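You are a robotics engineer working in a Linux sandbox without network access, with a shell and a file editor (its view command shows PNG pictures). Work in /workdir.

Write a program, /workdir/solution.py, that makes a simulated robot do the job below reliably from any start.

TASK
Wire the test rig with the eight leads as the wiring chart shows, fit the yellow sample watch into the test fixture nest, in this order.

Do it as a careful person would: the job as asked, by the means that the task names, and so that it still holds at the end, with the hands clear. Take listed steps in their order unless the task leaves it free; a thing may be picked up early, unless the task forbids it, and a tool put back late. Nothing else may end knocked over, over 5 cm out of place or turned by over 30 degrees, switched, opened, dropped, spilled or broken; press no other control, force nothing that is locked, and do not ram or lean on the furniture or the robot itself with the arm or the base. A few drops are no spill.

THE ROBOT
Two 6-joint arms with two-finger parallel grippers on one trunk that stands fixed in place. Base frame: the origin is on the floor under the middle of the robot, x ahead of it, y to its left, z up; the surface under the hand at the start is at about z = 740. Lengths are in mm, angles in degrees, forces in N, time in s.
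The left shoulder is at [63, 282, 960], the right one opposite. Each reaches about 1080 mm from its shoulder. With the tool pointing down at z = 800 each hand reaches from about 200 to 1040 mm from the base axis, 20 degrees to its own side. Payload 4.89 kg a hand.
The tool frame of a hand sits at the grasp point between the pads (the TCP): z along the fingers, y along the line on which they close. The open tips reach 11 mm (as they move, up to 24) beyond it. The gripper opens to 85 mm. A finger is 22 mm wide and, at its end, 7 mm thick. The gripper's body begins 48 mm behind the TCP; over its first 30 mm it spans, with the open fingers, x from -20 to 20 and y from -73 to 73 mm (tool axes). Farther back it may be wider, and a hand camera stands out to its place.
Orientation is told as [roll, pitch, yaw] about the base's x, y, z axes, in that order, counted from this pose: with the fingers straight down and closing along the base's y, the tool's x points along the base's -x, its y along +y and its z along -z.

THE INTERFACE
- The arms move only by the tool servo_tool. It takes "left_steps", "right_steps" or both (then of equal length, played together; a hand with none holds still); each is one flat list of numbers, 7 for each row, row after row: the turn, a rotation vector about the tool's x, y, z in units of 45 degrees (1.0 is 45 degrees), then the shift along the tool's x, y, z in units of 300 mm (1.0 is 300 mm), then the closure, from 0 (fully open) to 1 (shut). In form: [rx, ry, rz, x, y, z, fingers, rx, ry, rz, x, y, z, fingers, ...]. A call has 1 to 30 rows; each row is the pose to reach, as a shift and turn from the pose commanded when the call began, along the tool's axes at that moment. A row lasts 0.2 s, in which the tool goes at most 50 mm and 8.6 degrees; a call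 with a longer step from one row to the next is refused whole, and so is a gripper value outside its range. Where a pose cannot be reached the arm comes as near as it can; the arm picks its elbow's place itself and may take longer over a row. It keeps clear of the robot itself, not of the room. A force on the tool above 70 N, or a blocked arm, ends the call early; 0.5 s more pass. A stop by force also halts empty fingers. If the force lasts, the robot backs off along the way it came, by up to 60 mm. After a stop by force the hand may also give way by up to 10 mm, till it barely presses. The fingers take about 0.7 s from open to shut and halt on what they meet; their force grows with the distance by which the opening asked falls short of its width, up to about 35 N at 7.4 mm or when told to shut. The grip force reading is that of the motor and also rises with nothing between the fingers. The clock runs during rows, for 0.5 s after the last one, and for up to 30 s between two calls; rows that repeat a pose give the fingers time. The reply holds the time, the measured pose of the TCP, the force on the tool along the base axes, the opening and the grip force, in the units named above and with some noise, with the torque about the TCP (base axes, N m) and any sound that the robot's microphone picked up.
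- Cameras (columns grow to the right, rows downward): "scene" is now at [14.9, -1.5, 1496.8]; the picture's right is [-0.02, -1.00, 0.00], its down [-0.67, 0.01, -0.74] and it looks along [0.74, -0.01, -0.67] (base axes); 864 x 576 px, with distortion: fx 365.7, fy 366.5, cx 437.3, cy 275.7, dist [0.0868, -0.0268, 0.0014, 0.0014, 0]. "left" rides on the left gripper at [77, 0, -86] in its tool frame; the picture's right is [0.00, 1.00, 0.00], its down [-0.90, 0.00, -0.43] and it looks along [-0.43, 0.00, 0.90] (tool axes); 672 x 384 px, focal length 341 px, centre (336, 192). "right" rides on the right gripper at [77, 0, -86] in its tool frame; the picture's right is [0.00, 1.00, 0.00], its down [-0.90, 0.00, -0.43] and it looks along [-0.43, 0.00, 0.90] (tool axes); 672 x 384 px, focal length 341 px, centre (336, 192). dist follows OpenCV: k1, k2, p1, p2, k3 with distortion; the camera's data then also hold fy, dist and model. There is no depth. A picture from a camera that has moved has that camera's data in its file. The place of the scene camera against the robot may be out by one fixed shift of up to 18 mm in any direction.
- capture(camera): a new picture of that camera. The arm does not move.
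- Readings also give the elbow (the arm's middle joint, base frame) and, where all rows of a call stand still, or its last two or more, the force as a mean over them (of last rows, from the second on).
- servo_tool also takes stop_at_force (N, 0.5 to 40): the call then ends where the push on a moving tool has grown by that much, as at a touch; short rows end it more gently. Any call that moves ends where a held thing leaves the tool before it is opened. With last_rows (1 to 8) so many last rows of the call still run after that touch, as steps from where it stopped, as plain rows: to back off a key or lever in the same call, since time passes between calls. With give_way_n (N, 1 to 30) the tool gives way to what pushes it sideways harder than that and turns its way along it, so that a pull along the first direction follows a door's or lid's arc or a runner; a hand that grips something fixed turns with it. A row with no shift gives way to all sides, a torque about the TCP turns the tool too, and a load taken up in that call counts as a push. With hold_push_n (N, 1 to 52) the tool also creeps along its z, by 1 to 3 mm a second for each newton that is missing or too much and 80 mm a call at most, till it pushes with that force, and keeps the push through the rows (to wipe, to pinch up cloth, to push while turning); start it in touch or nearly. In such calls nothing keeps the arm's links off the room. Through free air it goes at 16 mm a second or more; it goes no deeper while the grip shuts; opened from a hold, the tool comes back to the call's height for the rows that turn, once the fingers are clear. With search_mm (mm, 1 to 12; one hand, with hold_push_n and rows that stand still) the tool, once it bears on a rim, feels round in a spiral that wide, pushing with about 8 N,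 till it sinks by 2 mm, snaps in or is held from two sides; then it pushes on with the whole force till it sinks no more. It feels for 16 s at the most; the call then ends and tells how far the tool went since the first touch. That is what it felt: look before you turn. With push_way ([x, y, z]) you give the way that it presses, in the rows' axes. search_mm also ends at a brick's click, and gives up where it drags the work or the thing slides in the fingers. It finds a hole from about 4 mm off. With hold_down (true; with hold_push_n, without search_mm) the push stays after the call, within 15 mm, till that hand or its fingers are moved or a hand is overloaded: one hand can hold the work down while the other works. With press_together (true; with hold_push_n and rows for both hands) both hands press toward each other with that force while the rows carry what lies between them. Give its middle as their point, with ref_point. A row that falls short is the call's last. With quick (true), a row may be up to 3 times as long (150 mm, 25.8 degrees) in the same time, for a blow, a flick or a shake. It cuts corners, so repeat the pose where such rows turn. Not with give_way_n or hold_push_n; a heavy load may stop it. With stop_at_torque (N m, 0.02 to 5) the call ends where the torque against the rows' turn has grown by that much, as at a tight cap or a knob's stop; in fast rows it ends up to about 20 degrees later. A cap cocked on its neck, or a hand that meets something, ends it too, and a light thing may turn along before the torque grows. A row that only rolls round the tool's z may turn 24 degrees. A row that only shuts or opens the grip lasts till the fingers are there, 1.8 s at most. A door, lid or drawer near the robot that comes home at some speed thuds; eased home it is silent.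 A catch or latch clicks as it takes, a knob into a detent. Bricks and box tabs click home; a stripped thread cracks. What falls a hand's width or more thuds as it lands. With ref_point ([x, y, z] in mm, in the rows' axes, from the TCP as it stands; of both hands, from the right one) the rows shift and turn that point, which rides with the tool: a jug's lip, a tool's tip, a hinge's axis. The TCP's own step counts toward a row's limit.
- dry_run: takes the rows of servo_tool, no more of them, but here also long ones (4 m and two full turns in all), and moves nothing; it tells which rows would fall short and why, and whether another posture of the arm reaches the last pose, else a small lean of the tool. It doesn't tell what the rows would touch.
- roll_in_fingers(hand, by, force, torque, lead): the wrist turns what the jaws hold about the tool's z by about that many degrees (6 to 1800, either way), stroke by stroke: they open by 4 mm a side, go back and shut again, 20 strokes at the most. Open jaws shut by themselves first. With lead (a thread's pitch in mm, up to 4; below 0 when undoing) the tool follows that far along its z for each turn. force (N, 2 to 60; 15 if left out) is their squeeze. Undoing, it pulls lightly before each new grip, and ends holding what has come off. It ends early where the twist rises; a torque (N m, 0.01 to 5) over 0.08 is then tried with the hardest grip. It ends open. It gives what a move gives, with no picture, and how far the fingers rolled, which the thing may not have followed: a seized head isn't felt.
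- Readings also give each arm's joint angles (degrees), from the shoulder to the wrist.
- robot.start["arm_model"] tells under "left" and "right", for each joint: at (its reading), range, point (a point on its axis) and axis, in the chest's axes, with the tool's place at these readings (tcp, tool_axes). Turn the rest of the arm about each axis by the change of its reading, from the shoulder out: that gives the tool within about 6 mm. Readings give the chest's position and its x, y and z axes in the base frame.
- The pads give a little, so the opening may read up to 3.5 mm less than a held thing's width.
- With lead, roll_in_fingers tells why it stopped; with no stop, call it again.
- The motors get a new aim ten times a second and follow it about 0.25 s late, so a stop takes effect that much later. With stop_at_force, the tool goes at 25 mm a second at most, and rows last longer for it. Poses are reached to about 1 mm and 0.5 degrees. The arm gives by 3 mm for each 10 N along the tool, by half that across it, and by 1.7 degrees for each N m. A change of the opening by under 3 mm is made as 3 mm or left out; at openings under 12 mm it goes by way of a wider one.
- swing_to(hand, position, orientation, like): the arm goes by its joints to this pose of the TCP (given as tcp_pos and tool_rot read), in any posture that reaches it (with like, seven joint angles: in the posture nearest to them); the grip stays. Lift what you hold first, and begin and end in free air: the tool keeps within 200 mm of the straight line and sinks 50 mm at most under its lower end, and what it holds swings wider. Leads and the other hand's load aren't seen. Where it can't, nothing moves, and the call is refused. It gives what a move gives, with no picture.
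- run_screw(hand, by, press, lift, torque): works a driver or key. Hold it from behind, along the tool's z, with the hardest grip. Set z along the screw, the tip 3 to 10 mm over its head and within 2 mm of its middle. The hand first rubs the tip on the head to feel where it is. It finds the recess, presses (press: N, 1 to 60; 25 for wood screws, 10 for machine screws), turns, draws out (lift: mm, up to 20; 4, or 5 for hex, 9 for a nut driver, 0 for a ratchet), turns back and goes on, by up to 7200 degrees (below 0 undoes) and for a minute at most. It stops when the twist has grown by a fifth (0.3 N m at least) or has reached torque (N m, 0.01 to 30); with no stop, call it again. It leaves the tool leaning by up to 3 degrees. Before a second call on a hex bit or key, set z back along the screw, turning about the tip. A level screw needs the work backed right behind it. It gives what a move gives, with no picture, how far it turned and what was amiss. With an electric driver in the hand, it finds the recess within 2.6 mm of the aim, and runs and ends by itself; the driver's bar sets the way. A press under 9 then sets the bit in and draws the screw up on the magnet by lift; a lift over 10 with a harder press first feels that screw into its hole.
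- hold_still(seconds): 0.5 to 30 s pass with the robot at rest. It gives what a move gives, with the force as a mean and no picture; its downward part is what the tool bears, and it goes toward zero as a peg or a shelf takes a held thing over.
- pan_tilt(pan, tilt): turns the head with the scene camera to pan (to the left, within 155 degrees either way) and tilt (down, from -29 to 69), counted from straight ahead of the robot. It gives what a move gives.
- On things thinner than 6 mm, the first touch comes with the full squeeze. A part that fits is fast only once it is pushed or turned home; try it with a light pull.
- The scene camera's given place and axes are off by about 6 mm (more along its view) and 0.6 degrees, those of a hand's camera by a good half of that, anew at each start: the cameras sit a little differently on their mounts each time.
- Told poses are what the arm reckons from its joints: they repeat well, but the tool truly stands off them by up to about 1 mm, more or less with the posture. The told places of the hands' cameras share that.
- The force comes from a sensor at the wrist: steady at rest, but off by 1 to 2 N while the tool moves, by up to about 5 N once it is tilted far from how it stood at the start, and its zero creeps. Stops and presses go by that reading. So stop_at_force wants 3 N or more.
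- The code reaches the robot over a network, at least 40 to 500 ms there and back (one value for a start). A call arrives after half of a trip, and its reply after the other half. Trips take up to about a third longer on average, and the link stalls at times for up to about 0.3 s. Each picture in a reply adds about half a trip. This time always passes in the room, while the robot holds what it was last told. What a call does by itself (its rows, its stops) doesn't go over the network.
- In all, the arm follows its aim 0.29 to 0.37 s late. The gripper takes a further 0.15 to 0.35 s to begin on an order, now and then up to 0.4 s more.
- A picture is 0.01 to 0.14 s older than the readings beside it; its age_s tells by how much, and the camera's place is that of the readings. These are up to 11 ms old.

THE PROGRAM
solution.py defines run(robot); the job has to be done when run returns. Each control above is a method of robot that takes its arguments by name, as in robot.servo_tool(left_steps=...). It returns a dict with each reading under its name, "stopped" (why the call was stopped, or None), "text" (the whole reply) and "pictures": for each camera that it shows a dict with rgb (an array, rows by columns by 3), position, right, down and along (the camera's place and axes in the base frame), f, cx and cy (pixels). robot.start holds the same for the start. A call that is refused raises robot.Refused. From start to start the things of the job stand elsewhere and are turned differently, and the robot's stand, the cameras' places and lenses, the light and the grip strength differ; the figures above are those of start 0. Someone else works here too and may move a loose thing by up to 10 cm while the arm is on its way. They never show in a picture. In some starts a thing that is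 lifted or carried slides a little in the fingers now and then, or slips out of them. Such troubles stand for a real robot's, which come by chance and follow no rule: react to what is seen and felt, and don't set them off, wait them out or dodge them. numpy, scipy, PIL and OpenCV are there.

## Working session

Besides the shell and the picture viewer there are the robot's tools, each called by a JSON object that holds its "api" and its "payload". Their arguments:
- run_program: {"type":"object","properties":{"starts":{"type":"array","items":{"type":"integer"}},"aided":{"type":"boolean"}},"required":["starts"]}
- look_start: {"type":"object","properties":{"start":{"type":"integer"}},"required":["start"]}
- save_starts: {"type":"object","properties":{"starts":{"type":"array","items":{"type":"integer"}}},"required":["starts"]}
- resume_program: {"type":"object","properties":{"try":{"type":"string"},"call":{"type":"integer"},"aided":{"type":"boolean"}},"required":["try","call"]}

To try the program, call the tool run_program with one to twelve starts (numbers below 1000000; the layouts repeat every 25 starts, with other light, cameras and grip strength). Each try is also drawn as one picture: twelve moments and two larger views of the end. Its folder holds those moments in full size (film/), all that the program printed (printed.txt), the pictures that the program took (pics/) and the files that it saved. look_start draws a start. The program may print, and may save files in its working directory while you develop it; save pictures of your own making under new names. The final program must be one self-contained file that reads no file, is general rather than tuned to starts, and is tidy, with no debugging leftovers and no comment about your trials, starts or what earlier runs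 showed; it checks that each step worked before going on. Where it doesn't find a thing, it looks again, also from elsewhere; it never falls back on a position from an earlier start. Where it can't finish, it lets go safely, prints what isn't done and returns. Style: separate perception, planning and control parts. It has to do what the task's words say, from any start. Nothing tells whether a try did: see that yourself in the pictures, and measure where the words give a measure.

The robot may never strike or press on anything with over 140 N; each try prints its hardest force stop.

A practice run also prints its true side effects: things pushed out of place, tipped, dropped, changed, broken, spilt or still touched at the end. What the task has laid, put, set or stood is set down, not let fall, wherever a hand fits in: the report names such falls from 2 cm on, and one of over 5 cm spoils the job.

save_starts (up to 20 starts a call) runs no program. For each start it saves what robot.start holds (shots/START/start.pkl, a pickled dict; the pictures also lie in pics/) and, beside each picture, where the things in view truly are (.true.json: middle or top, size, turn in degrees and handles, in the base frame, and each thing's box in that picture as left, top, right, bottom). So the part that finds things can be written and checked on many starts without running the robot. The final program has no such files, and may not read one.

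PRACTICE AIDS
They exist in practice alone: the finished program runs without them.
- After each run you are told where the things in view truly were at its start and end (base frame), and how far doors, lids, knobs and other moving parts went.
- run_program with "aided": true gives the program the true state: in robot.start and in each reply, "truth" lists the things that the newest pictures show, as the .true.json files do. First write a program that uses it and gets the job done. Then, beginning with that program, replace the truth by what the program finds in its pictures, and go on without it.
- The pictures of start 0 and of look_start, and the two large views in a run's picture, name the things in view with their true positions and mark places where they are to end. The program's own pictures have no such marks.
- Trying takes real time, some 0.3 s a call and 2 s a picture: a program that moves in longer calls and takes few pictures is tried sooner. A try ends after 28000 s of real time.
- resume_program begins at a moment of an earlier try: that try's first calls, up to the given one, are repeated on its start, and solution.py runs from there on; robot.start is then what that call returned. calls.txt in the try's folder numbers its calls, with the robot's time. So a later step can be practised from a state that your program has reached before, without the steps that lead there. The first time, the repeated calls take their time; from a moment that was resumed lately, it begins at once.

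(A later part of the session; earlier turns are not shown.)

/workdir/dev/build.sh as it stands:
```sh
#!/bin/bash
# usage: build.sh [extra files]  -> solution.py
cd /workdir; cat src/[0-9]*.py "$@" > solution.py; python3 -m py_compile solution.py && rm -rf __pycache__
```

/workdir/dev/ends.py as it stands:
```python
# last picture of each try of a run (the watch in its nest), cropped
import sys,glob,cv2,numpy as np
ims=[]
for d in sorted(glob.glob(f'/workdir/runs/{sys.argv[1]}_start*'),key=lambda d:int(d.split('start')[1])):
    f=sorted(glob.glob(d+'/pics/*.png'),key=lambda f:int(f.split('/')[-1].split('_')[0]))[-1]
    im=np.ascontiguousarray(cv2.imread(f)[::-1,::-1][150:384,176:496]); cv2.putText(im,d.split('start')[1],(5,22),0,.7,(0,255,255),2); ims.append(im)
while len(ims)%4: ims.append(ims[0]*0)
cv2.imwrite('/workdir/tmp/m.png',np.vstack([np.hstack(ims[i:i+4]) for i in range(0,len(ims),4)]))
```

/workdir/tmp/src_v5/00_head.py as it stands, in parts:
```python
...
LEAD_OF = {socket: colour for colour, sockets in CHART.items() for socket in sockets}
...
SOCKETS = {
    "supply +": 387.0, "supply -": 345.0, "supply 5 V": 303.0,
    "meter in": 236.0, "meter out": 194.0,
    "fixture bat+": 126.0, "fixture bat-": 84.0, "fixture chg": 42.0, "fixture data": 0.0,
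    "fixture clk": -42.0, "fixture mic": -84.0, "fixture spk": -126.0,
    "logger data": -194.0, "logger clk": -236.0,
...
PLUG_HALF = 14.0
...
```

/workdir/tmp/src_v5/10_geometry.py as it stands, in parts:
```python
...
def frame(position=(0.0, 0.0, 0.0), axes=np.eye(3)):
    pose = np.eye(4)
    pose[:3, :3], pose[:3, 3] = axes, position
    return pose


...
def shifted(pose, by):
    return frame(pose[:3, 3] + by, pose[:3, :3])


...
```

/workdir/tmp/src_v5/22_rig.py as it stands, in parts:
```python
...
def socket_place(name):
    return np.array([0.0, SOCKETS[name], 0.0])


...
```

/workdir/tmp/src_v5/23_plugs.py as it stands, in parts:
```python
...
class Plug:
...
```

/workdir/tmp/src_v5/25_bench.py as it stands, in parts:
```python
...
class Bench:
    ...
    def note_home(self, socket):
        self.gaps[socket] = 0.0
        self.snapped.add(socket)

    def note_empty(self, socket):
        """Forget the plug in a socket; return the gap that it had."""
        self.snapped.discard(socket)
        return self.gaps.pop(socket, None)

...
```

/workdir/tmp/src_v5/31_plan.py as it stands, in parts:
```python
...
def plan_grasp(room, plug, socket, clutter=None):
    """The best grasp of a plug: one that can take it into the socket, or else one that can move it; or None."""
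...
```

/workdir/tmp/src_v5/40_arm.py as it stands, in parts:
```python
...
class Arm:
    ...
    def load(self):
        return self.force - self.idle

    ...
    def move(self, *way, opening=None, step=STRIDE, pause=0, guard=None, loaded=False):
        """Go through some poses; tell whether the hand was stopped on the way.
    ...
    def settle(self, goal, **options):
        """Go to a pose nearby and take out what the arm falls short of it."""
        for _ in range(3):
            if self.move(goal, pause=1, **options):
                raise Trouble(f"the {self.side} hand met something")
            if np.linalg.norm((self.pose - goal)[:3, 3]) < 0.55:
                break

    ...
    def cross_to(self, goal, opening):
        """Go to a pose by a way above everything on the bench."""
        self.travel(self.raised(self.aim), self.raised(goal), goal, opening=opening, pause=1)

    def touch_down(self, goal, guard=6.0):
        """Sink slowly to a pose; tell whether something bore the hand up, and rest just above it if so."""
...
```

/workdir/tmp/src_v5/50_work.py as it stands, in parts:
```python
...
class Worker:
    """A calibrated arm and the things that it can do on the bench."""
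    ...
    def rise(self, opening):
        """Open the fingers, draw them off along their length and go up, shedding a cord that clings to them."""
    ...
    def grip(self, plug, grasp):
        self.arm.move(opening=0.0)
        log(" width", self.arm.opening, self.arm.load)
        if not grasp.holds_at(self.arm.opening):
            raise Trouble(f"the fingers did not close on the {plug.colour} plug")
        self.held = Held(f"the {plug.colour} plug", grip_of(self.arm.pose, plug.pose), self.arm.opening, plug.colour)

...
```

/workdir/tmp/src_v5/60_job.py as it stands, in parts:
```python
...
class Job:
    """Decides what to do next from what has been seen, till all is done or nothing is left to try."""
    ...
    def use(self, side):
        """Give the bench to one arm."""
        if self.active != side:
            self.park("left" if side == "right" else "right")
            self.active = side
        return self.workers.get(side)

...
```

```bash
cd /workdir && cat src/40_arm.py | sed -n 1,131p; tail -3 runs/054_start9016/calls.txt; sed -n 95,134p src/25_bench.py; cat src/05_debug.py
```

```text
# ---------------------------------------------------------------------------
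# Control: one arm
# ---------------------------------------------------------------------------

class Trouble(Exception):
    """A step did not work; the job looks again and decides anew."""


class Arm:
    """One arm with its hand and camera. It keeps track of the pose last commanded."""

    ROWS = 30
    SAFE_HEIGHT = 875.0

    def __init__(self, robot, side):
        self.robot, self.side = robot, side
        self.outward = 1.0 if side == "left" else -1.0
        self.reach = Reach(robot.start["arm_model"][side], np.array(robot.start["chest position"]))
        self.mount = np.eye(4)
        self.heard = ""
        self.read(robot.start)
        self.aim, self.idle = self.pose, self.force
        self.asked = min(self.opening, FULL_OPENING)

    def read(self, reply):
        axes = Rotation.from_euler("xyz", reply[self.side + "_tool_rot"], degrees=True).as_matrix()
        self.pose = frame(reply[self.side + "_tcp_pos"], axes @ FINGERS_DOWN)
        self.force = np.array(reply[self.side + "_wrist_force"], float)
        self.opening = float(reply[self.side + "_width"])

    @property
    def load(self):
        return self.force - self.idle

    def holds(self):
        return self.opening > self.asked + 1.5

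    def look(self):
        picture = self.robot.capture(camera=self.side)["pictures"][self.side]
        log("  pic", self.side[0], self.pose[:3, 3], round(self.opening, 1))
        return View(picture, self.mount, self.pose, self.opening)

    def rows(self, poses):
        numbers = []
        for pose in poses:
            shift = (inverse(self.aim) @ pose)[:3, 3]
            numbers += [*turn_between(self.aim, pose) / 45, *shift / 300, 1 - self.asked / FULL_OPENING]
        return [float(number) for number in numbers]

    def steps(self, way, step):
        poses, last = [], self.aim
        for pose in way:
            count = max(np.linalg.norm((pose - last)[:3, 3]) / step, np.linalg.norm(turn_between(last, pose)) / 8.3, 1)
            count = int(np.ceil(count - 1e-6))
            poses += [between(last, pose, (index + 1) / count) for index in range(count)]
            last = pose
        return poses

    def move(self, *way, opening=None, step=STRIDE, pause=0, guard=None, loaded=False):
        """Go through some poses; tell whether the hand was stopped on the way.

        With a guard the hand stops at that force. A loaded hand is expected to lag behind its aim.
        """
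        if opening is not None:
            self.asked = float(np.clip(opening, 0.0, FULL_OPENING))
        poses = self.steps(way or [self.aim], step)
        poses += poses[-1:] * pause
        least = min(1.0, self.reach.solve(self.aim)[0])
        if any(self.reach.solve(pose)[0] < least for pose in poses):
            raise Trouble(f"the {self.side} arm cannot reach that far")
        options = {"stop_at_force": guard} if guard else {}
        self.heard = ""
        while poses:
            count = min(len(poses), self.ROWS)
            while max(np.linalg.norm(turn_between(self.aim, pose)) for pose in poses[:count]) > 172:
                count -= 1
            part, poses = poses[:count], poses[count:]
            try:
                reply = self.robot.servo_tool(**{self.side + "_steps": self.rows(part)}, **options)
            except self.robot.Refused as refusal:
                raise Trouble(f"a move of the {self.side} arm was refused: {refusal}") from refusal
            self.read(reply)
            self.heard += "".join(line for line in reply["text"].splitlines() if line.startswith("heard"))
            if self.heard: log("  ", self.heard)
            if reply["stopped"]:
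                log("  STOP", reply["stopped"][:90], self.pose[:3, 3], self.load)
                self.aim = self.pose
                return True
            self.aim = part[-1]
        if not loaded:
            if np.linalg.norm((self.pose - self.aim)[:3, 3]) > 2: log("  astray", (self.pose - self.aim)[:3, 3], self.load)
            self.aim, self.idle = self.pose, self.force
        return False

    def settle(self, goal, **options):
        """Go to a pose nearby and take out what the arm falls short of it."""
        for _ in range(3):
            if self.move(goal, pause=1, **options):
                raise Trouble(f"the {self.side} hand met something")
            if np.linalg.norm((self.pose - goal)[:3, 3]) < 0.55:
                break

    def travel(self, *goals, **options):
        """Go through some poses in free air."""
        way = []
        for goal in goals:
            way += self.reach.swing(way[-1] if way else self.aim, goal)
        if self.move(*way, **options):
            raise Trouble(f"the {self.side} hand was stopped on its way")

    def raised(self, pose):
        """A pose above the given one that is clear of everything on the bench."""
        pose = shifted(pose, max(self.SAFE_HEIGHT - pose[2, 3], 0.0) * Z)
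        while self.reach.solve(pose)[0] < 4.0:
            pose = shifted(pose, -5.0 * X)
        return pose

    def cross_to(self, goal, opening):
        """Go to a pose by a way above everything on the bench."""
        self.travel(self.raised(self.aim), self.raised(goal), goal, opening=opening, pause=1)

    def touch_down(self, goal, guard=6.0):
        """Sink slowly to a pose; tell whether something bore the hand up, and rest just above it if so."""
        stopped = self.move(goal, step=CREEP, guard=guard, loaded=True)
        touched = stopped or self.load[2] > 1.8
        contact = self.pose
        if touched:
            self.move(shifted(contact, 1.2 * Z))
        return contact, touched
628 1677.1 s servo_tool
629 1677.3 s capture
630 1683.1 s servo_tool
        nearness = [np.where(picture.view.sees(cells), np.linalg.norm(cells - picture.view.eye, axis=-1), np.inf)
                    for picture in pictures]
        for index, picture in enumerate(pictures):
            best = (np.argmin(nearness, 0) == index) & np.isfinite(nearness[index])
            for colour, cover in self.cover.items():
                cover[best] = picture.shows(colour, cells)[0][best] > 0.5
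        for colour, cover in self.cover.items():
            if self.watch is not None and colour in ("black", "yellow"):
                cover &= np.linalg.norm((cells - self.watch[:3, 3])[..., :2], axis=-1) > 48.0
            labels = ndimage.label(ndimage.binary_dilation(cover, iterations=2))[0]
            for index, box in enumerate(ndimage.find_objects(labels)):
                if np.hypot(*labels[box].shape) < 26:
                    cover[labels == index + 1] = False

    def update_sockets(self, pictures, rig):
        for socket, colour in LEAD_OF.items():
            near = [picture for picture in pictures
                    if abs((inverse(rig) @ picture.view.camera)[1, 3] - SOCKETS[socket]) < 75.0]
            if not near:
                continue
            if any(see_socket(picture.view, rig, socket, 3.0) is not None for picture in near):
                self.note_empty(socket)
                continue
            gap = seating(near, rig, colour, socket)
            if gap is not None and (socket not in self.snapped or gap > 2 * HOME_GAP):
                self.gaps[socket] = gap

    def update_plugs(self, pictures, rig):
        unseen = [plug for plug in self.loose
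                  if not any(picture.view.sees(apply(plug.pose, flat_points([-45, 45], [-20, 20]))).all()
                             for picture in pictures)]
        self.loose = []
        for colour in CHART:
            missing = len(self.open_sockets(colour))
            found = [plug for picture in pictures if missing for plug in find_plugs(picture, rig, colour)]
            found += [replace(plug, likeness=min(plug.likeness, 0.85)) for plug in unseen if plug.colour == colour]
            if self.watch is not None:
                found = [plug for plug in found
                         if plug.likeness > 0.9 or np.linalg.norm((plug.place - self.watch[:3, 3])[:2]) > 45.0]
            self.loose += distinct(found)[:missing]
import time as _time
_T0 = _time.time()
np.set_printoptions(suppress=True, precision=1, linewidth=200)
_LOG = []
def log(*words):
    _LOG.append(f"{_time.time() - _T0:4.0f} " + " ".join(str(w) for w in words))
    if "STARTS" not in globals():
        open("log.txt", "a").write(_LOG[-1] + "\n")
OBSERVE = False
_COVERS = []
def log_cover(bench):
    col = dict(red=(0,0,220),black=(0,0,0),yellow=(0,220,230),orange=(0,130,255),blue=(220,80,0),white=(255,255,255),green=(0,160,0),purple=(170,0,140))
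    im = np.full(bench.cover["red"].shape + (3,), 150, np.uint8)
    for c in col: im[bench.cover[c]] = col[c]
    im = np.ascontiguousarray(im[::-1, ::-1]); im[0] = 60
    cv2.putText(im, str(sum(" pic " in l for l in _LOG)), (3, 132), 0, .5, (0, 0, 0), 1)
    _COVERS.append(im)
    cv2.imwrite("covers.png", np.vstack(_COVERS))
```

```bash
cd /workdir && python3 - <<'EOF'
import pickle,numpy as np
cal=pickle.load(open('tmp/cal_054_start9016.pkl','rb'))
cal={k:np.array(v).tolist() for k,v in cal.items()}
open('tmp/x.py','w').write(f'''
CAL = {cal}
Worker.calibrated = lambda self, rig: tuple(np.array(CAL[self.arm.side]))
def run(robot):
    job = Job(robot)
    job.workers = {{side: Worker(arm, None, job.bench) for side, arm in job.arms.items()}}
    w = job.use("left"); arm = w.arm
    for socket in ("supply 5 V", "meter out", "supply +"):
        plug = Plug(LEAD_OF[socket], w.rig @ frame(socket_place(socket) - PLUG_HALF * X), 1.0)
        for s in SOCKETS: job.bench.note_home(s)
        job.bench.note_empty(socket)
        grasp = plan_grasp(w.room, plug, socket)
        tool = grasp.tool(plug.pose)
        arm.cross_to(shifted(tool, 30.0 * Z), grasp.opening)
        arm.settle(shifted(tool, 18.0 * Z)); arm.touch_down(tool); w.grip(plug, grasp)
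        out = []
        for i in range(8):
            arm.move(shifted(arm.aim, -0.7 * X), pause=2, loaded=True)
            out.append((round(float(arm.load[0]), 1), arm.heard[:40]))
        print(socket, out)
        arm.move(arm.pose); w.rise(24.0)
''')
EOF
./dev/build.sh tmp/x.py
```

```text
(no output)
```

{"api": "resume_program", "payload": {"try": "054_start9016", "call": 630}}

```text
start 9016: the program ran to its end; ended at 1771 s after 47 calls; force stops 0; side effects: none; picture: runs/055_start9016/film.png
truly, at the start (base frame, mm): red lead middle [769.0, 201.0, 743.0]; red plug middle [659.0, 195.0, 747.0], turned -70.0 degrees; red plug middle [674.0, 154.0, 747.0], turned -70.0 degrees; black lead middle [791.0, -1.0, 743.0]; black plug middle [682.0, 9.0, 747.0], turned -84.0 degrees; black plug middle [687.0, -35.0, 747.0], turned -84.0 degrees; yellow lead middle [859.0, 266.0, 744.0]; yellow plug middle [779.0, 280.0, 747.0], turned -98.0 degrees; yellow plug middle [773.0, 237.0, 747.0], turned -98.0 degrees; orange lead middle [857.0, 76.0, 744.0]; orange plug middle [789.0, 103.0, 747.0], turned -117.0 degrees; orange plug middle [769.0, 65.0, 747.0], turned -117.0 degrees; blue lead middle [781.0, -357.0, 743.0]; blue plug middle [683.0, -304.0, 747.0], turned -107.0 degrees; blue plug middle [670.0, -346.0, 747.0], turned -107.0 degrees; white lead middle [838.0, -119.0, 743.0]
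truly, at the end (base frame, mm): red lead middle [786.0, 250.0, 753.0]; red plug middle [886.0, 171.0, 770.0], turned 90.0 degrees; red plug middle [884.0, 322.0, 770.0], turned 90.0 degrees; black lead middle [808.0, 149.0, 754.0]; black plug middle [886.0, 19.0, 770.0], turned 89.0 degrees; black plug middle [886.0, 280.0, 770.0], turned 91.0 degrees; yellow lead middle [812.0, 105.0, 755.0]; yellow plug middle [886.0, -23.0, 770.0], turned 89.0 degrees; yellow plug middle [885.0, 238.0, 770.0], turned 91.0 degrees; orange lead middle [806.0, 71.0, 751.0]; orange plug middle [886.0, 61.0, 770.0], turned 90.0 degrees; orange plug middle [885.0, 129.0, 770.0], turned 90.0 degrees; blue lead middle [792.0, -163.0, 754.0]; blue plug middle [888.0, -259.0, 770.0], turned 90.0 degrees; blue plug middle [888.0, -65.0, 770.0], turned 90.0 degrees; white lead middle [795.0, -213.0, 752.0]
supply 5 V [(3.8, ''), (3.8, ''), (7.0, ''), (9.6, ''), (9.6, ''), (13.5, ''), (15.6, ''), (15.3, '')]
meter out [(-0.2, ''), (3.9, ''), (4.0, ''), (7.1, ''), (10.6, ''), (10.5, ''), (12.8, ''), (17.3, '')]
supply + [(3.6, ''), (3.7, ''), (7.0, ''), (10.0, ''), (10.0, ''), (12.3, ''), (12.4, ''), (12.4, '')]
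```

```bash
cd /workdir && cp tmp/final_v5.py solution.py
```

```text
(no output)
```

```bash
cd /workdir && cmp solution.py tmp/final_v5.py && echo same && diff -r src tmp/src_v5 && echo src same; tail -22 solution.py
```

```text
same
src same

    def undone(self):
        things = [f"the {colour} lead is not home in {socket}" for socket, colour in LEAD_OF.items()
                  if self.bench.gaps.get(socket, np.inf) > HOME_GAP]
        return things + ["the watch is not in its nest"] * (not self.nested)


def run(robot):
    job = Job(robot)
    try:
        job.prepare()
        job.wire()
        if job.bench.wired():
            job.fit_watch()
    except Trouble as trouble:
        print("Stopped:", trouble)
    try:
        job.finish()
    except Trouble as trouble:
        print("The hand could not be put away:", trouble)
    undone = job.undone()
    print("Not done: " + "; ".join(undone) if undone else "All eight leads are wired and the watch is in its nest.")
```

{"api": "run_program", "payload": {"starts": [9000,9003,9008,9009,9011,9014,9018,9020,9021,9022,9023,9024]}}

```text
start 9000: the program ran to its end; ended at 1516 s after 648 calls; force stops 0; side effects: none; picture: runs/056_start9000/film.png
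truly, at the start (base frame, mm): red lead middle [840.0, 303.0, 744.0]; red plug middle [753.0, 372.0, 747.0], turned -97.0 degrees; red plug middle [748.0, 329.0, 747.0], turned -97.0 degrees; black lead middle [763.0, 65.0, 743.0]; black plug middle [657.0, 88.0, 747.0], turned -91.0 degrees; black plug middle [656.0, 44.0, 747.0], turned -91.0 degrees; yellow lead middle [778.0, 366.0, 743.0]; yellow plug middle [675.0, 370.0, 747.0], turned -92.0 degrees; yellow plug middle [674.0, 326.0, 747.0], turned -92.0 degrees; orange lead middle [868.0, 170.0, 743.0]; orange plug middle [795.0, 175.0, 747.0], turned -86.0 degrees; orange plug middle [797.0, 131.0, 747.0], turned -86.0 degrees; blue lead middle [788.0, -214.0, 743.0]; blue plug middle [687.0, -169.0, 747.0], turned -103.0 degrees; blue plug middle [677.0, -212.0, 747.0], turned -103.0 degrees; white lead middle [797.0, -19.0, 743.0]
truly, at the end (base frame, mm): red lead middle [789.0, 357.0, 752.0]; red plug middle [886.0, 271.0, 770.0], turned 90.0 degrees; red plug middle [886.0, 422.0, 770.0], turned 90.0 degrees; black lead middle [808.0, 250.0, 754.0]; black plug middle [886.0, 119.0, 770.0], turned 90.0 degrees; black plug middle [886.0, 380.0, 770.0], turned 91.0 degrees; yellow lead middle [808.0, 204.0, 757.0]; yellow plug middle [886.0, 77.0, 770.0], turned 90.0 degrees; yellow plug middle [886.0, 338.0, 770.0], turned 90.0 degrees; orange lead middle [809.0, 185.0, 752.0]; orange plug middle [886.0, 161.0, 770.0], turned 90.0 degrees; orange plug middle [886.0, 229.0, 770.0], turned 90.0 degrees; blue lead middle [792.0, -62.0, 753.0]; blue plug middle [888.0, -159.0, 770.0], turned 90.0 degrees; blue plug middle [888.0, 35.0, 770.0], turned 90.0 degrees; white lead middle [791.0, -103.0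, 756.0]
All eight leads are wired and the watch is in its nest.

start 9003: the program ran to its end; ended at 1706 s after 684 calls; force stops 0; side effects: none; picture: runs/056_start9003/film.png
truly, at the start (base frame, mm): red lead middle [861.0, 259.0, 758.0]; red plug middle [781.0, 212.0, 747.0], turned -67.0 degrees; red plug middle [798.0, 172.0, 747.0], turned -67.0 degrees; black lead middle [865.0, -16.0, 751.0]; black plug middle [784.0, -18.0, 747.0], turned -70.0 degrees; black plug middle [799.0, -60.0, 747.0], turned -70.0 degrees; yellow lead middle [800.0, 300.0, 743.0]; yellow plug middle [691.0, 306.0, 747.0], turned -82.0 degrees; yellow plug middle [697.0, 263.0, 747.0], turned -82.0 degrees; orange lead middle [825.0, 120.0, 743.0]; orange plug middle [724.0, 79.0, 747.0], turned -56.0 degrees; orange plug middle [748.0, 43.0, 747.0], turned -56.0 degrees; blue lead middle [778.0, -372.0, 743.0]; blue plug middle [696.0, -297.0, 747.0], turned -121.0 degrees; blue plug middle [673.0, -335.0, 747.0], turned -121.0 degrees; white lead middle [779.0, -71.0, 743.0]
truly, at the end (base frame, mm): red lead middle [805.0, 214.0, 767.0]; red plug middle [886.0, 171.0, 770.0], turned 90.0 degrees; red plug middle [886.0, 322.0, 770.0], turned 90.0 degrees; black lead middle [807.0, 154.0, 764.0]; black plug middle [886.0, 19.0, 770.0], turned 90.0 degrees; black plug middle [886.0, 280.0, 770.0], turned 91.0 degrees; yellow lead middle [809.0, 105.0, 758.0]; yellow plug middle [886.0, -23.0, 770.0], turned 90.0 degrees; yellow plug middle [886.0, 238.0, 770.0], turned 90.0 degrees; orange lead middle [783.0, 88.0, 752.0]; orange plug middle [886.0, 61.0, 770.0], turned 90.0 degrees; orange plug middle [886.0, 129.0, 770.0], turned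 90.0 degrees; blue lead middle [793.0, -161.0, 755.0]; blue plug middle [888.0, -259.0, 770.0], turned 90.0 degrees; blue plug middle [888.0, -65.0, 770.0], turned 90.0 degrees; white lead middle [791.0, -205.0, 755.0]
All eight leads are wired and the watch is in its nest.

start 9008: the program ran to its end; ended at 1596 s after 656 calls; force stops 0; side effects: none; picture: runs/056_start9008/film.png
truly, at the start (base frame, mm): red lead middle [848.0, 228.0, 743.0]; red plug middle [749.0, 237.0, 747.0], turned -77.0 degrees; red plug middle [759.0, 194.0, 747.0], turned -77.0 degrees; black lead middle [852.0, 28.0, 744.0]; black plug middle [770.0, 78.0, 747.0], turned -108.0 degrees; black plug middle [757.0, 36.0, 747.0], turned -108.0 degrees; yellow lead middle [766.0, 269.0, 743.0]; yellow plug middle [679.0, 277.0, 747.0], turned -116.0 degrees; yellow plug middle [660.0, 238.0, 747.0], turned -116.0 degrees; orange lead middle [800.0, 138.0, 743.0]; orange plug middle [694.0, 163.0, 747.0], turned -92.0 degrees; orange plug middle [693.0, 119.0, 747.0], turned -92.0 degrees; blue lead middle [784.0, -273.0, 743.0]; blue plug middle [683.0, -229.0, 747.0], turned -102.0 degrees; blue plug middle [673.0, -272.0, 747.0], turned -102.0 degrees; white lead middle [770.0, -5.0, 743.0]
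truly, at the end (base frame, mm): red lead middle [792.0, 302.0, 751.0]; red plug middle [886.0, 221.0, 770.0], turned 90.0 degrees; red plug middle [886.0, 372.0, 770.0], turned 91.0 degrees; black lead middle [811.0, 198.0, 752.0]; black plug middle [886.0, 69.0, 770.0], turned 89.0 degrees; black plug middle [886.0, 330.0, 770.0], turned 91.0 degrees; yellow lead middle [810.0, 153.0, 757.0]; yellow plug middle [886.0, 27.0, 770.0], turned 90.0 degrees; yellow plug middle [886.0, 288.0, 770.0], turned 90.0 degrees; orange lead middle [782.0, 139.0, 754.0]; orange plug middle [886.0, 111.0, 770.0], turned 90.0 degrees; orange plug middle [886.0, 179.0, 770.0], turned 90.0 degrees; blue lead middle [792.0, -112.0, 753.0]; blue plug middle [888.0, -209.0, 770.0], turned 90.0 degrees; blue plug middle [888.0, -15.0, 770.0], turned 90.0 degrees; white lead middle [792.0, -152.0, 755.0]
All eight leads are wired and the watch is in its nest.

start 9009: the program ran to its end; ended at 1515 s after 637 calls; force stops 0; side effects: none; picture: runs/056_start9009/film.png
truly, at the start (base frame, mm): red lead middle [860.0, 227.0, 743.0]; red plug middle [790.0, 262.0, 747.0], turned -116.0 degrees; red plug middle [771.0, 223.0, 747.0], turned -116.0 degrees; black lead middle [854.0, 138.0, 747.0]; black plug middle [768.0, 173.0, 747.0], turned -98.0 degrees; black plug middle [761.0, 130.0, 747.0], turned -98.0 degrees; yellow lead middle [795.0, 383.0, 743.0]; yellow plug middle [685.0, 399.0, 747.0], turned -75.0 degrees; yellow plug middle [696.0, 357.0, 747.0], turned -75.0 degrees; orange lead middle [769.0, 45.0, 743.0]; orange plug middle [690.0, 121.0, 747.0], turned -122.0 degrees; orange plug middle [667.0, 83.0, 747.0], turned -122.0 degrees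; blue lead middle [854.0, -265.0, 743.0]; blue plug middle [760.0, -252.0, 747.0], turned -89.0 degrees; blue plug middle [761.0, -296.0, 747.0], turned -89.0 degrees; white lead middle [846.0, -57.0, 743.0]
truly, at the end (base frame, mm): red lead middle [798.0, 288.0, 753.0]; red plug middle [886.0, 221.0, 770.0], turned 90.0 degrees; red plug middle [886.0, 372.0, 770.0], turned 90.0 degrees; black lead middle [812.0, 198.0, 752.0]; black plug middle [886.0, 69.0, 770.0], turned 89.0 degrees; black plug middle [886.0, 330.0, 770.0], turned 90.0 degrees; yellow lead middle [809.0, 159.0, 754.0]; yellow plug middle [886.0, 27.0, 770.0], turned 90.0 degrees; yellow plug middle [886.0, 288.0, 770.0], turned 90.0 degrees; orange lead middle [781.0, 140.0, 755.0]; orange plug middle [886.0, 111.0, 770.0], turned 90.0 degrees; orange plug middle [885.0, 179.0, 771.0], turned 90.0 degrees; blue lead middle [797.0, -117.0, 753.0]; blue plug middle [888.0, -209.0, 770.0], turned 90.0 degrees; blue plug middle [888.0, -15.0, 770.0], turned 90.0 degrees; white lead middle [800.0, -141.0, 750.0]
All eight leads are wired and the watch is in its nest.

start 9011: the program ran to its end; ended at 1768 s after 671 calls; force stops 0; side effects: none; picture: runs/056_start9011/film.png
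truly, at the start (base frame, mm): red lead middle [872.0, 235.0, 743.0]; red plug middle [804.0, 229.0, 747.0], turned -80.0 degrees; red plug middle [811.0, 185.0, 747.0], turned -80.0 degrees; black lead middle [870.0, 12.0, 743.0]; black plug middle [811.0, -20.0, 747.0], turned -96.0 degrees; black plug middle [807.0, -64.0, 747.0], turned -96.0 degrees; yellow lead middle [832.0, 388.0, 743.0]; yellow plug middle [728.0, 411.0, 747.0], turned -59.0 degrees; yellow plug middle [751.0, 373.0, 747.0], turned -59.0 degrees; orange lead middle [762.0, 163.0, 743.0]; orange plug middle [653.0, 164.0, 747.0], turned -79.0 degrees; orange plug middle [662.0, 121.0, 747.0], turned -79.0 degrees; blue lead middle [822.0, -210.0, 743.0]; blue plug middle [711.0, -219.0, 747.0], turned -73.0 degrees; blue plug middle [724.0, -261.0, 747.0], turned -73.0 degrees; white lead middle [774.0, -48.0, 743.0]
truly, at the end (base frame, mm): red lead middle [809.0, 291.0, 754.0]; red plug middle [886.0, 221.0, 770.0], turned 89.0 degrees; red plug middle [886.0, 372.0, 770.0], turned 90.0 degrees; black lead middle [812.0, 193.0, 757.0]; black plug middle [886.0, 69.0, 770.0], turned 89.0 degrees; black plug middle [886.0, 330.0, 770.0], turned 90.0 degrees; yellow lead middle [809.0, 160.0, 754.0]; yellow plug middle [886.0, 27.0, 770.0], turned 90.0 degrees; yellow plug middle [886.0, 288.0, 770.0], turned 90.0 degrees; orange lead middle [782.0, 152.0, 755.0]; orange plug middle [886.0, 111.0, 770.0], turned 90.0 degrees; orange plug middle [886.0, 179.0, 770.0], turned 90.0 degrees; blue lead middle [792.0, -113.0, 755.0]; blue plug middle [888.0, -209.0, 770.0], turned 90.0 degrees; blue plug middle [888.0, -15.0, 770.0], turned 90.0 degrees; white lead middle [793.0, -145.0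, 753.0]
All eight leads are wired and the watch is in its nest.

start 9014: the program ran to its end; ended at 1561 s after 635 calls; force stops 0; side effects: none; picture: runs/056_start9014/film.png
truly, at the start (base frame, mm): red lead middle [852.0, 226.0, 743.0]; red plug middle [765.0, 268.0, 747.0], turned -82.0 degrees; red plug middle [771.0, 224.0, 747.0], turned -82.0 degrees; black lead middle [849.0, -26.0, 744.0]; black plug middle [764.0, 23.0, 747.0], turned -107.0 degrees; black plug middle [752.0, -19.0, 747.0], turned -107.0 degrees; yellow lead middle [783.0, 388.0, 743.0]; yellow plug middle [672.0, 393.0, 747.0], turned -72.0 degrees; yellow plug middle [686.0, 351.0, 747.0], turned -72.0 degrees; orange lead middle [773.0, 153.0, 743.0]; orange plug middle [665.0, 171.0, 747.0], turned -88.0 degrees; orange plug middle [667.0, 127.0, 747.0], turned -88.0 degrees; blue lead middle [851.0, -300.0, 746.0]; blue plug middle [766.0, -248.0, 747.0], turned -109.0 degrees; blue plug middle [752.0, -290.0, 747.0], turned -109.0 degrees; white lead middle [769.0, -19.0, 743.0]
truly, at the end (base frame, mm): red lead middle [803.0, 312.0, 752.0]; red plug middle [886.0, 221.0, 770.0], turned 90.0 degrees; red plug middle [886.0, 372.0, 770.0], turned 90.0 degrees; black lead middle [809.0, 197.0, 757.0]; black plug middle [886.0, 69.0, 770.0], turned 90.0 degrees; black plug middle [886.0, 330.0, 770.0], turned 90.0 degrees; yellow lead middle [807.0, 158.0, 757.0]; yellow plug middle [886.0, 27.0, 770.0], turned 90.0 degrees; yellow plug middle [886.0, 288.0, 770.0], turned 90.0 degrees; orange lead middle [783.0, 137.0, 752.0]; orange plug middle [886.0, 111.0, 770.0], turned 90.0 degrees; orange plug middle [885.0, 179.0, 770.0], turned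 90.0 degrees; blue lead middle [797.0, -117.0, 752.0]; blue plug middle [888.0, -209.0, 770.0], turned 89.0 degrees; blue plug middle [888.0, -15.0, 770.0], turned 90.0 degrees; white lead middle [792.0, -155.0, 753.0]
All eight leads are wired and the watch is in its nest.

start 9018: the program ran to its end; ended at 1970 s after 702 calls; force stops 0; side effects: none; picture: runs/056_start9018/film.png
truly, at the start (base frame, mm): red lead middle [829.0, 292.0, 743.0]; red plug middle [729.0, 248.0, 747.0], turned -55.0 degrees; red plug middle [755.0, 212.0, 747.0], turned -55.0 degrees; black lead middle [826.0, 30.0, 743.0]; black plug middle [725.0, 55.0, 747.0], turned -99.0 degrees; black plug middle [718.0, 11.0, 747.0], turned -99.0 degrees; yellow lead middle [874.0, 403.0, 747.0]; yellow plug middle [789.0, 358.0, 747.0], turned -70.0 degrees; yellow plug middle [803.0, 317.0, 747.0], turned -70.0 degrees; orange lead middle [862.0, 141.0, 743.0]; orange plug middle [783.0, 155.0, 747.0], turned -63.0 degrees; orange plug middle [802.0, 116.0, 747.0], turned -63.0 degrees; blue lead middle [787.0, -262.0, 743.0]; blue plug middle [679.0, -242.0, 747.0], turned -89.0 degrees; blue plug middle [679.0, -286.0, 747.0], turned -89.0 degrees; white lead middle [802.0, -33.0, 743.0]
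truly, at the end (base frame, mm): red lead middle [788.0, 300.0, 754.0]; red plug middle [886.0, 372.0, 770.0], turned -90.0 degrees; red plug middle [886.0, 221.0, 770.0], turned -90.0 degrees; black lead middle [807.0, 200.0, 756.0]; black plug middle [886.0, 69.0, 770.0], turned 90.0 degrees; black plug middle [886.0, 330.0, 770.0], turned 90.0 degrees; yellow lead middle [808.0, 156.0, 756.0]; yellow plug middle [886.0, 27.0, 770.0], turned 90.0 degrees; yellow plug middle [886.0, 288.0, 770.0], turned 90.0 degrees; orange lead middle [817.0, 171.0, 752.0]; orange plug middle [886.0, 111.0, 770.0], turned 90.0 degrees; orange plug middle [886.0, 179.0, 770.0], turned 90.0 degrees; blue lead middle [792.0, -111.0, 754.0]; blue plug middle [888.0, -209.0, 770.0], turned 90.0 degrees; blue plug middle [888.0, -15.0, 770.0], turned 90.0 degrees; white lead middle [791.0, -155.0, 754.0]
All eight leads are wired and the watch is in its nest.

start 9020: the program ran to its end; ended at 1957 s after 708 calls; force stops 0; side effects: none; picture: runs/056_start9020/film.png
truly, at the start (base frame, mm): red lead middle [847.0, 225.0, 743.0]; red plug middle [775.0, 286.0, 747.0], turned -88.0 degrees; red plug middle [776.0, 242.0, 747.0], turned -88.0 degrees; black lead middle [837.0, 60.0, 744.0]; black plug middle [747.0, 126.0, 747.0], turned -91.0 degrees; black plug middle [745.0, 79.0, 747.0], turned -91.0 degrees; yellow lead middle [796.0, 319.0, 743.0]; yellow plug middle [700.0, 370.0, 747.0], turned -106.0 degrees; yellow plug middle [687.0, 328.0, 747.0], turned -106.0 degrees; orange lead middle [757.0, 67.0, 743.0]; orange plug middle [650.0, 87.0, 747.0], turned -89.0 degrees; orange plug middle [650.0, 43.0, 747.0], turned -89.0 degrees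; blue lead middle [834.0, -267.0, 743.0]; blue plug middle [741.0, -234.0, 747.0], turned -112.0 degrees; blue plug middle [724.0, -275.0, 747.0], turned -112.0 degrees; white lead middle [849.0, -59.0, 743.0]
truly, at the end (base frame, mm): red lead middle [809.0, 317.0, 754.0]; red plug middle [886.0, 221.0, 770.0], turned 90.0 degrees; red plug middle [886.0, 372.0, 770.0], turned 90.0 degrees; black lead middle [809.0, 203.0, 753.0]; black plug middle [886.0, 69.0, 770.0], turned 89.0 degrees; black plug middle [886.0, 330.0, 770.0], turned 90.0 degrees; yellow lead middle [808.0, 157.0, 754.0]; yellow plug middle [886.0, 27.0, 770.0], turned 90.0 degrees; yellow plug middle [886.0, 288.0, 770.0], turned 90.0 degrees; orange lead middle [782.0, 140.0, 753.0]; orange plug middle [886.0, 111.0, 770.0], turned 90.0 degrees; orange plug middle [886.0, 179.0, 770.0], turned 90.0 degrees; blue lead middle [793.0, -117.0, 752.0]; blue plug middle [888.0, -209.0, 770.0], turned 90.0 degrees; blue plug middle [888.0, -15.0, 770.0], turned 90.0 degrees; white lead middle [806.0, -160.0, 757.0]
All eight leads are wired and the watch is in its nest.

start 9021: the program ran to its end; ended at 1913 s after 720 calls; force stops 0; side effects: none; picture: runs/056_start9021/film.png
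truly, at the start (base frame, mm): red lead middle [788.0, 210.0, 743.0]; red plug middle [706.0, 281.0, 747.0], turned -116.0 degrees; red plug middle [684.0, 242.0, 747.0], turned -117.0 degrees; black lead middle [885.0, 144.0, 777.0]; black plug middle [804.0, 121.0, 747.0], turned -78.0 degrees; black plug middle [816.0, 77.0, 747.0], turned -76.0 degrees; yellow lead middle [832.0, 385.0, 743.0]; yellow plug middle [729.0, 421.0, 747.0], turned -88.0 degrees; yellow plug middle [731.0, 377.0, 747.0], turned -88.0 degrees; orange lead middle [825.0, 181.0, 744.0]; orange plug middle [718.0, 186.0, 747.0], turned -82.0 degrees; orange plug middle [722.0, 140.0, 747.0], turned -81.0 degrees; blue lead middle [784.0, -241.0, 743.0]; blue plug middle [687.0, -190.0, 747.0], turned -110.0 degrees; blue plug middle [672.0, -231.0, 747.0], turned -110.0 degrees; white lead middle [808.0, 60.0, 743.0]
truly, at the end (base frame, mm): red lead middle [787.0, 349.0, 753.0]; red plug middle [886.0, 271.0, 770.0], turned 90.0 degrees; red plug middle [886.0, 422.0, 770.0], turned 90.0 degrees; black lead middle [808.0, 247.0, 754.0]; black plug middle [886.0, 119.0, 770.0], turned 89.0 degrees; black plug middle [886.0, 380.0, 770.0], turned 90.0 degrees; yellow lead middle [809.0, 208.0, 752.0]; yellow plug middle [886.0, 77.0, 770.0], turned 90.0 degrees; yellow plug middle [886.0, 338.0, 770.0], turned 90.0 degrees; orange lead middle [782.0, 200.0, 754.0]; orange plug middle [886.0, 161.0, 770.0], turned 90.0 degrees; orange plug middle [886.0, 229.0, 770.0], turned 90.0 degrees; blue lead middle [792.0, -63.0, 753.0]; blue plug middle [888.0, -159.0, 770.0], turned 90.0 degrees; blue plug middle [888.0, 35.0, 770.0], turned 90.0 degrees; white lead middle [791.0, -103.0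, 756.0]
All eight leads are wired and the watch is in its nest.

start 9022: the program ran to its end; ended at 1832 s after 699 calls; force stops 0; side effects: none; picture: runs/056_start9022/film.png
truly, at the start (base frame, mm): red lead middle [820.0, 152.0, 743.0]; red plug middle [710.0, 157.0, 747.0], turned -84.0 degrees; red plug middle [720.0, 115.0, 747.0], turned -81.0 degrees; black lead middle [822.0, -84.0, 743.0]; black plug middle [722.0, -42.0, 747.0], turned -101.0 degrees; black plug middle [713.0, -85.0, 747.0], turned -101.0 degrees; yellow lead middle [808.0, 234.0, 743.0]; yellow plug middle [700.0, 251.0, 747.0], turned -91.0 degrees; yellow plug middle [702.0, 212.0, 747.0], turned -87.0 degrees; orange lead middle [795.0, 70.0, 743.0]; orange plug middle [687.0, 63.0, 747.0], turned -75.0 degrees; orange plug middle [698.0, 21.0, 747.0], turned -75.0 degrees; blue lead middle [798.0, -298.0, 743.0]; blue plug middle [691.0, -326.0, 747.0], turned -64.0 degrees; blue plug middle [710.0, -366.0, 747.0], turned -64.0 degrees; white lead middle [847.0, -174.0, 744.0]
truly, at the end (base frame, mm): red lead middle [787.0, 197.0, 752.0]; red plug middle [886.0, 121.0, 770.0], turned 90.0 degrees; red plug middle [886.0, 272.0, 770.0], turned 90.0 degrees; black lead middle [807.0, 100.0, 758.0]; black plug middle [886.0, -31.0, 770.0], turned 90.0 degrees; black plug middle [886.0, 230.0, 770.0], turned 90.0 degrees; yellow lead middle [813.0, 60.0, 761.0]; yellow plug middle [886.0, 188.0, 770.0], turned -90.0 degrees; yellow plug middle [886.0, -73.0, 770.0], turned 90.0 degrees; orange lead middle [783.0, 45.0, 751.0]; orange plug middle [886.0, 11.0, 770.0], turned 90.0 degrees; orange plug middle [886.0, 79.0, 770.0], turned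 90.0 degrees; blue lead middle [792.0, -213.0, 755.0]; blue plug middle [888.0, -309.0, 770.0], turned 90.0 degrees; blue plug middle [888.0, -115.0, 770.0], turned 90.0 degrees; white lead middle [799.0, -252.0, 753.0]
All eight leads are wired and the watch is in its nest.

start 9023: the program ran to its end; ended at 1767 s after 652 calls; force stops 0; side effects: none; picture: runs/056_start9023/film.png
truly, at the start (base frame, mm): red lead middle [863.0, 227.0, 743.0]; red plug middle [794.0, 237.0, 747.0], turned -111.0 degrees; red plug middle [778.0, 196.0, 747.0], turned -111.0 degrees; black lead middle [819.0, 44.0, 743.0]; black plug middle [715.0, 74.0, 747.0], turned -95.0 degrees; black plug middle [711.0, 30.0, 747.0], turned -95.0 degrees; yellow lead middle [772.0, 359.0, 743.0]; yellow plug middle [662.0, 363.0, 747.0], turned -77.0 degrees; yellow plug middle [672.0, 320.0, 747.0], turned -77.0 degrees; orange lead middle [768.0, 165.0, 743.0]; orange plug middle [662.0, 200.0, 747.0], turned -79.0 degrees; orange plug middle [670.0, 157.0, 747.0], turned -79.0 degrees; blue lead middle [870.0, -307.0, 784.0]; blue plug middle [785.0, -266.0, 747.0], turned -100.0 degrees; blue plug middle [778.0, -310.0, 747.0], turned -100.0 degrees; white lead middle [781.0, -30.0, 743.0]
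truly, at the end (base frame, mm): red lead middle [799.0, 279.0, 753.0]; red plug middle [886.0, 221.0, 770.0], turned 90.0 degrees; red plug middle [886.0, 372.0, 770.0], turned 90.0 degrees; black lead middle [807.0, 201.0, 757.0]; black plug middle [886.0, 69.0, 770.0], turned 90.0 degrees; black plug middle [886.0, 330.0, 770.0], turned 90.0 degrees; yellow lead middle [807.0, 159.0, 759.0]; yellow plug middle [886.0, 27.0, 770.0], turned 90.0 degrees; yellow plug middle [886.0, 288.0, 770.0], turned 90.0 degrees; orange lead middle [786.0, 165.0, 753.0]; orange plug middle [886.0, 111.0, 770.0], turned 90.0 degrees; orange plug middle [886.0, 179.0, 770.0], turned 90.0 degrees; blue lead middle [794.0, -108.0, 751.0]; blue plug middle [888.0, -209.0, 770.0], turned 90.0 degrees; blue plug middle [888.0, -15.0, 770.0], turned 91.0 degrees; white lead middle [792.0, -155.0, 759.0]
All eight leads are wired and the watch is in its nest.

start 9024: the program ran to its end; ended at 1621 s after 680 calls; force stops 0; side effects: none; picture: runs/056_start9024/film.png
truly, at the start (base frame, mm): red lead middle [856.0, 253.0, 750.0]; red plug middle [768.0, 281.0, 747.0], turned -93.0 degrees; red plug middle [766.0, 237.0, 747.0], turned -93.0 degrees; black lead middle [851.0, 38.0, 743.0]; black plug middle [753.0, 30.0, 747.0], turned -57.0 degrees; black plug middle [777.0, -7.0, 747.0], turned -57.0 degrees; yellow lead middle [771.0, 226.0, 743.0]; yellow plug middle [674.0, 276.0, 747.0], turned -106.0 degrees; yellow plug middle [662.0, 233.0, 747.0], turned -106.0 degrees; orange lead middle [772.0, 78.0, 743.0]; orange plug middle [680.0, 74.0, 747.0], turned -102.0 degrees; orange plug middle [671.0, 32.0, 747.0], turned -102.0 degrees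; blue lead middle [843.0, -273.0, 743.0]; blue plug middle [757.0, -230.0, 747.0], turned -108.0 degrees; blue plug middle [744.0, -272.0, 747.0], turned -108.0 degrees; white lead middle [851.0, -76.0, 744.0]
truly, at the end (base frame, mm): red lead middle [795.0, 297.0, 751.0]; red plug middle [886.0, 221.0, 770.0], turned 90.0 degrees; red plug middle [886.0, 372.0, 770.0], turned 90.0 degrees; black lead middle [810.0, 203.0, 754.0]; black plug middle [886.0, 69.0, 770.0], turned 90.0 degrees; black plug middle [886.0, 330.0, 770.0], turned 90.0 degrees; yellow lead middle [808.0, 157.0, 754.0]; yellow plug middle [886.0, 27.0, 770.0], turned 90.0 degrees; yellow plug middle [886.0, 288.0, 770.0], turned 90.0 degrees; orange lead middle [789.0, 117.0, 754.0]; orange plug middle [886.0, 111.0, 770.0], turned 90.0 degrees; orange plug middle [886.0, 179.0, 770.0], turned 90.0 degrees; blue lead middle [799.0, -107.0, 754.0]; blue plug middle [888.0, -209.0, 770.0], turned 90.0 degrees; blue plug middle [888.0, -15.0, 770.0], turned 90.0 degrees; white lead middle [801.0, -155.0, 750.0]
All eight leads are wired and the watch is in its nest.
```

```bash
cd /workdir && python3 dev/verify.py 056 && python3 dev/ends.py 056
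```

```text
9000 168 pics; watch off nest [-0.2 -0.4 -0.2] heading 0 tilt 0
9003 182 pics; watch off nest [-0.3 -0.   0.1] heading 0 tilt 0
9008 175 pics; watch off nest [0.7 0.1 0.1] heading 0 tilt 0
9009 168 pics; watch off nest [-0.7 -0.3  0.8] heading 0 tilt 0
9011 175 pics; watch off nest [-0.2 -0.4 -0.2] heading 0 tilt 0
9014 168 pics; watch off nest [ 1.1  0.1 -0.3] heading 0 tilt 0
9018 182 pics; watch off nest [ 0.3 -0.1 -0.1] heading 0 tilt 0
9020 189 pics; watch off nest [ 1.  -0.5 -0.1] heading 0 tilt 0
9021 196 pics; watch off nest [ 0.4  0.4 -0.9] heading 0 tilt 0
9022 175 pics; watch off nest [-0.2 -0.1  0.2] heading 1 tilt 0
9023 175 pics; watch off nest [0.4 0.1 0.5] heading 0 tilt 0
9024 183 pics; watch off nest [-0.8  0.1 -0.2] heading 0 tilt 0
```

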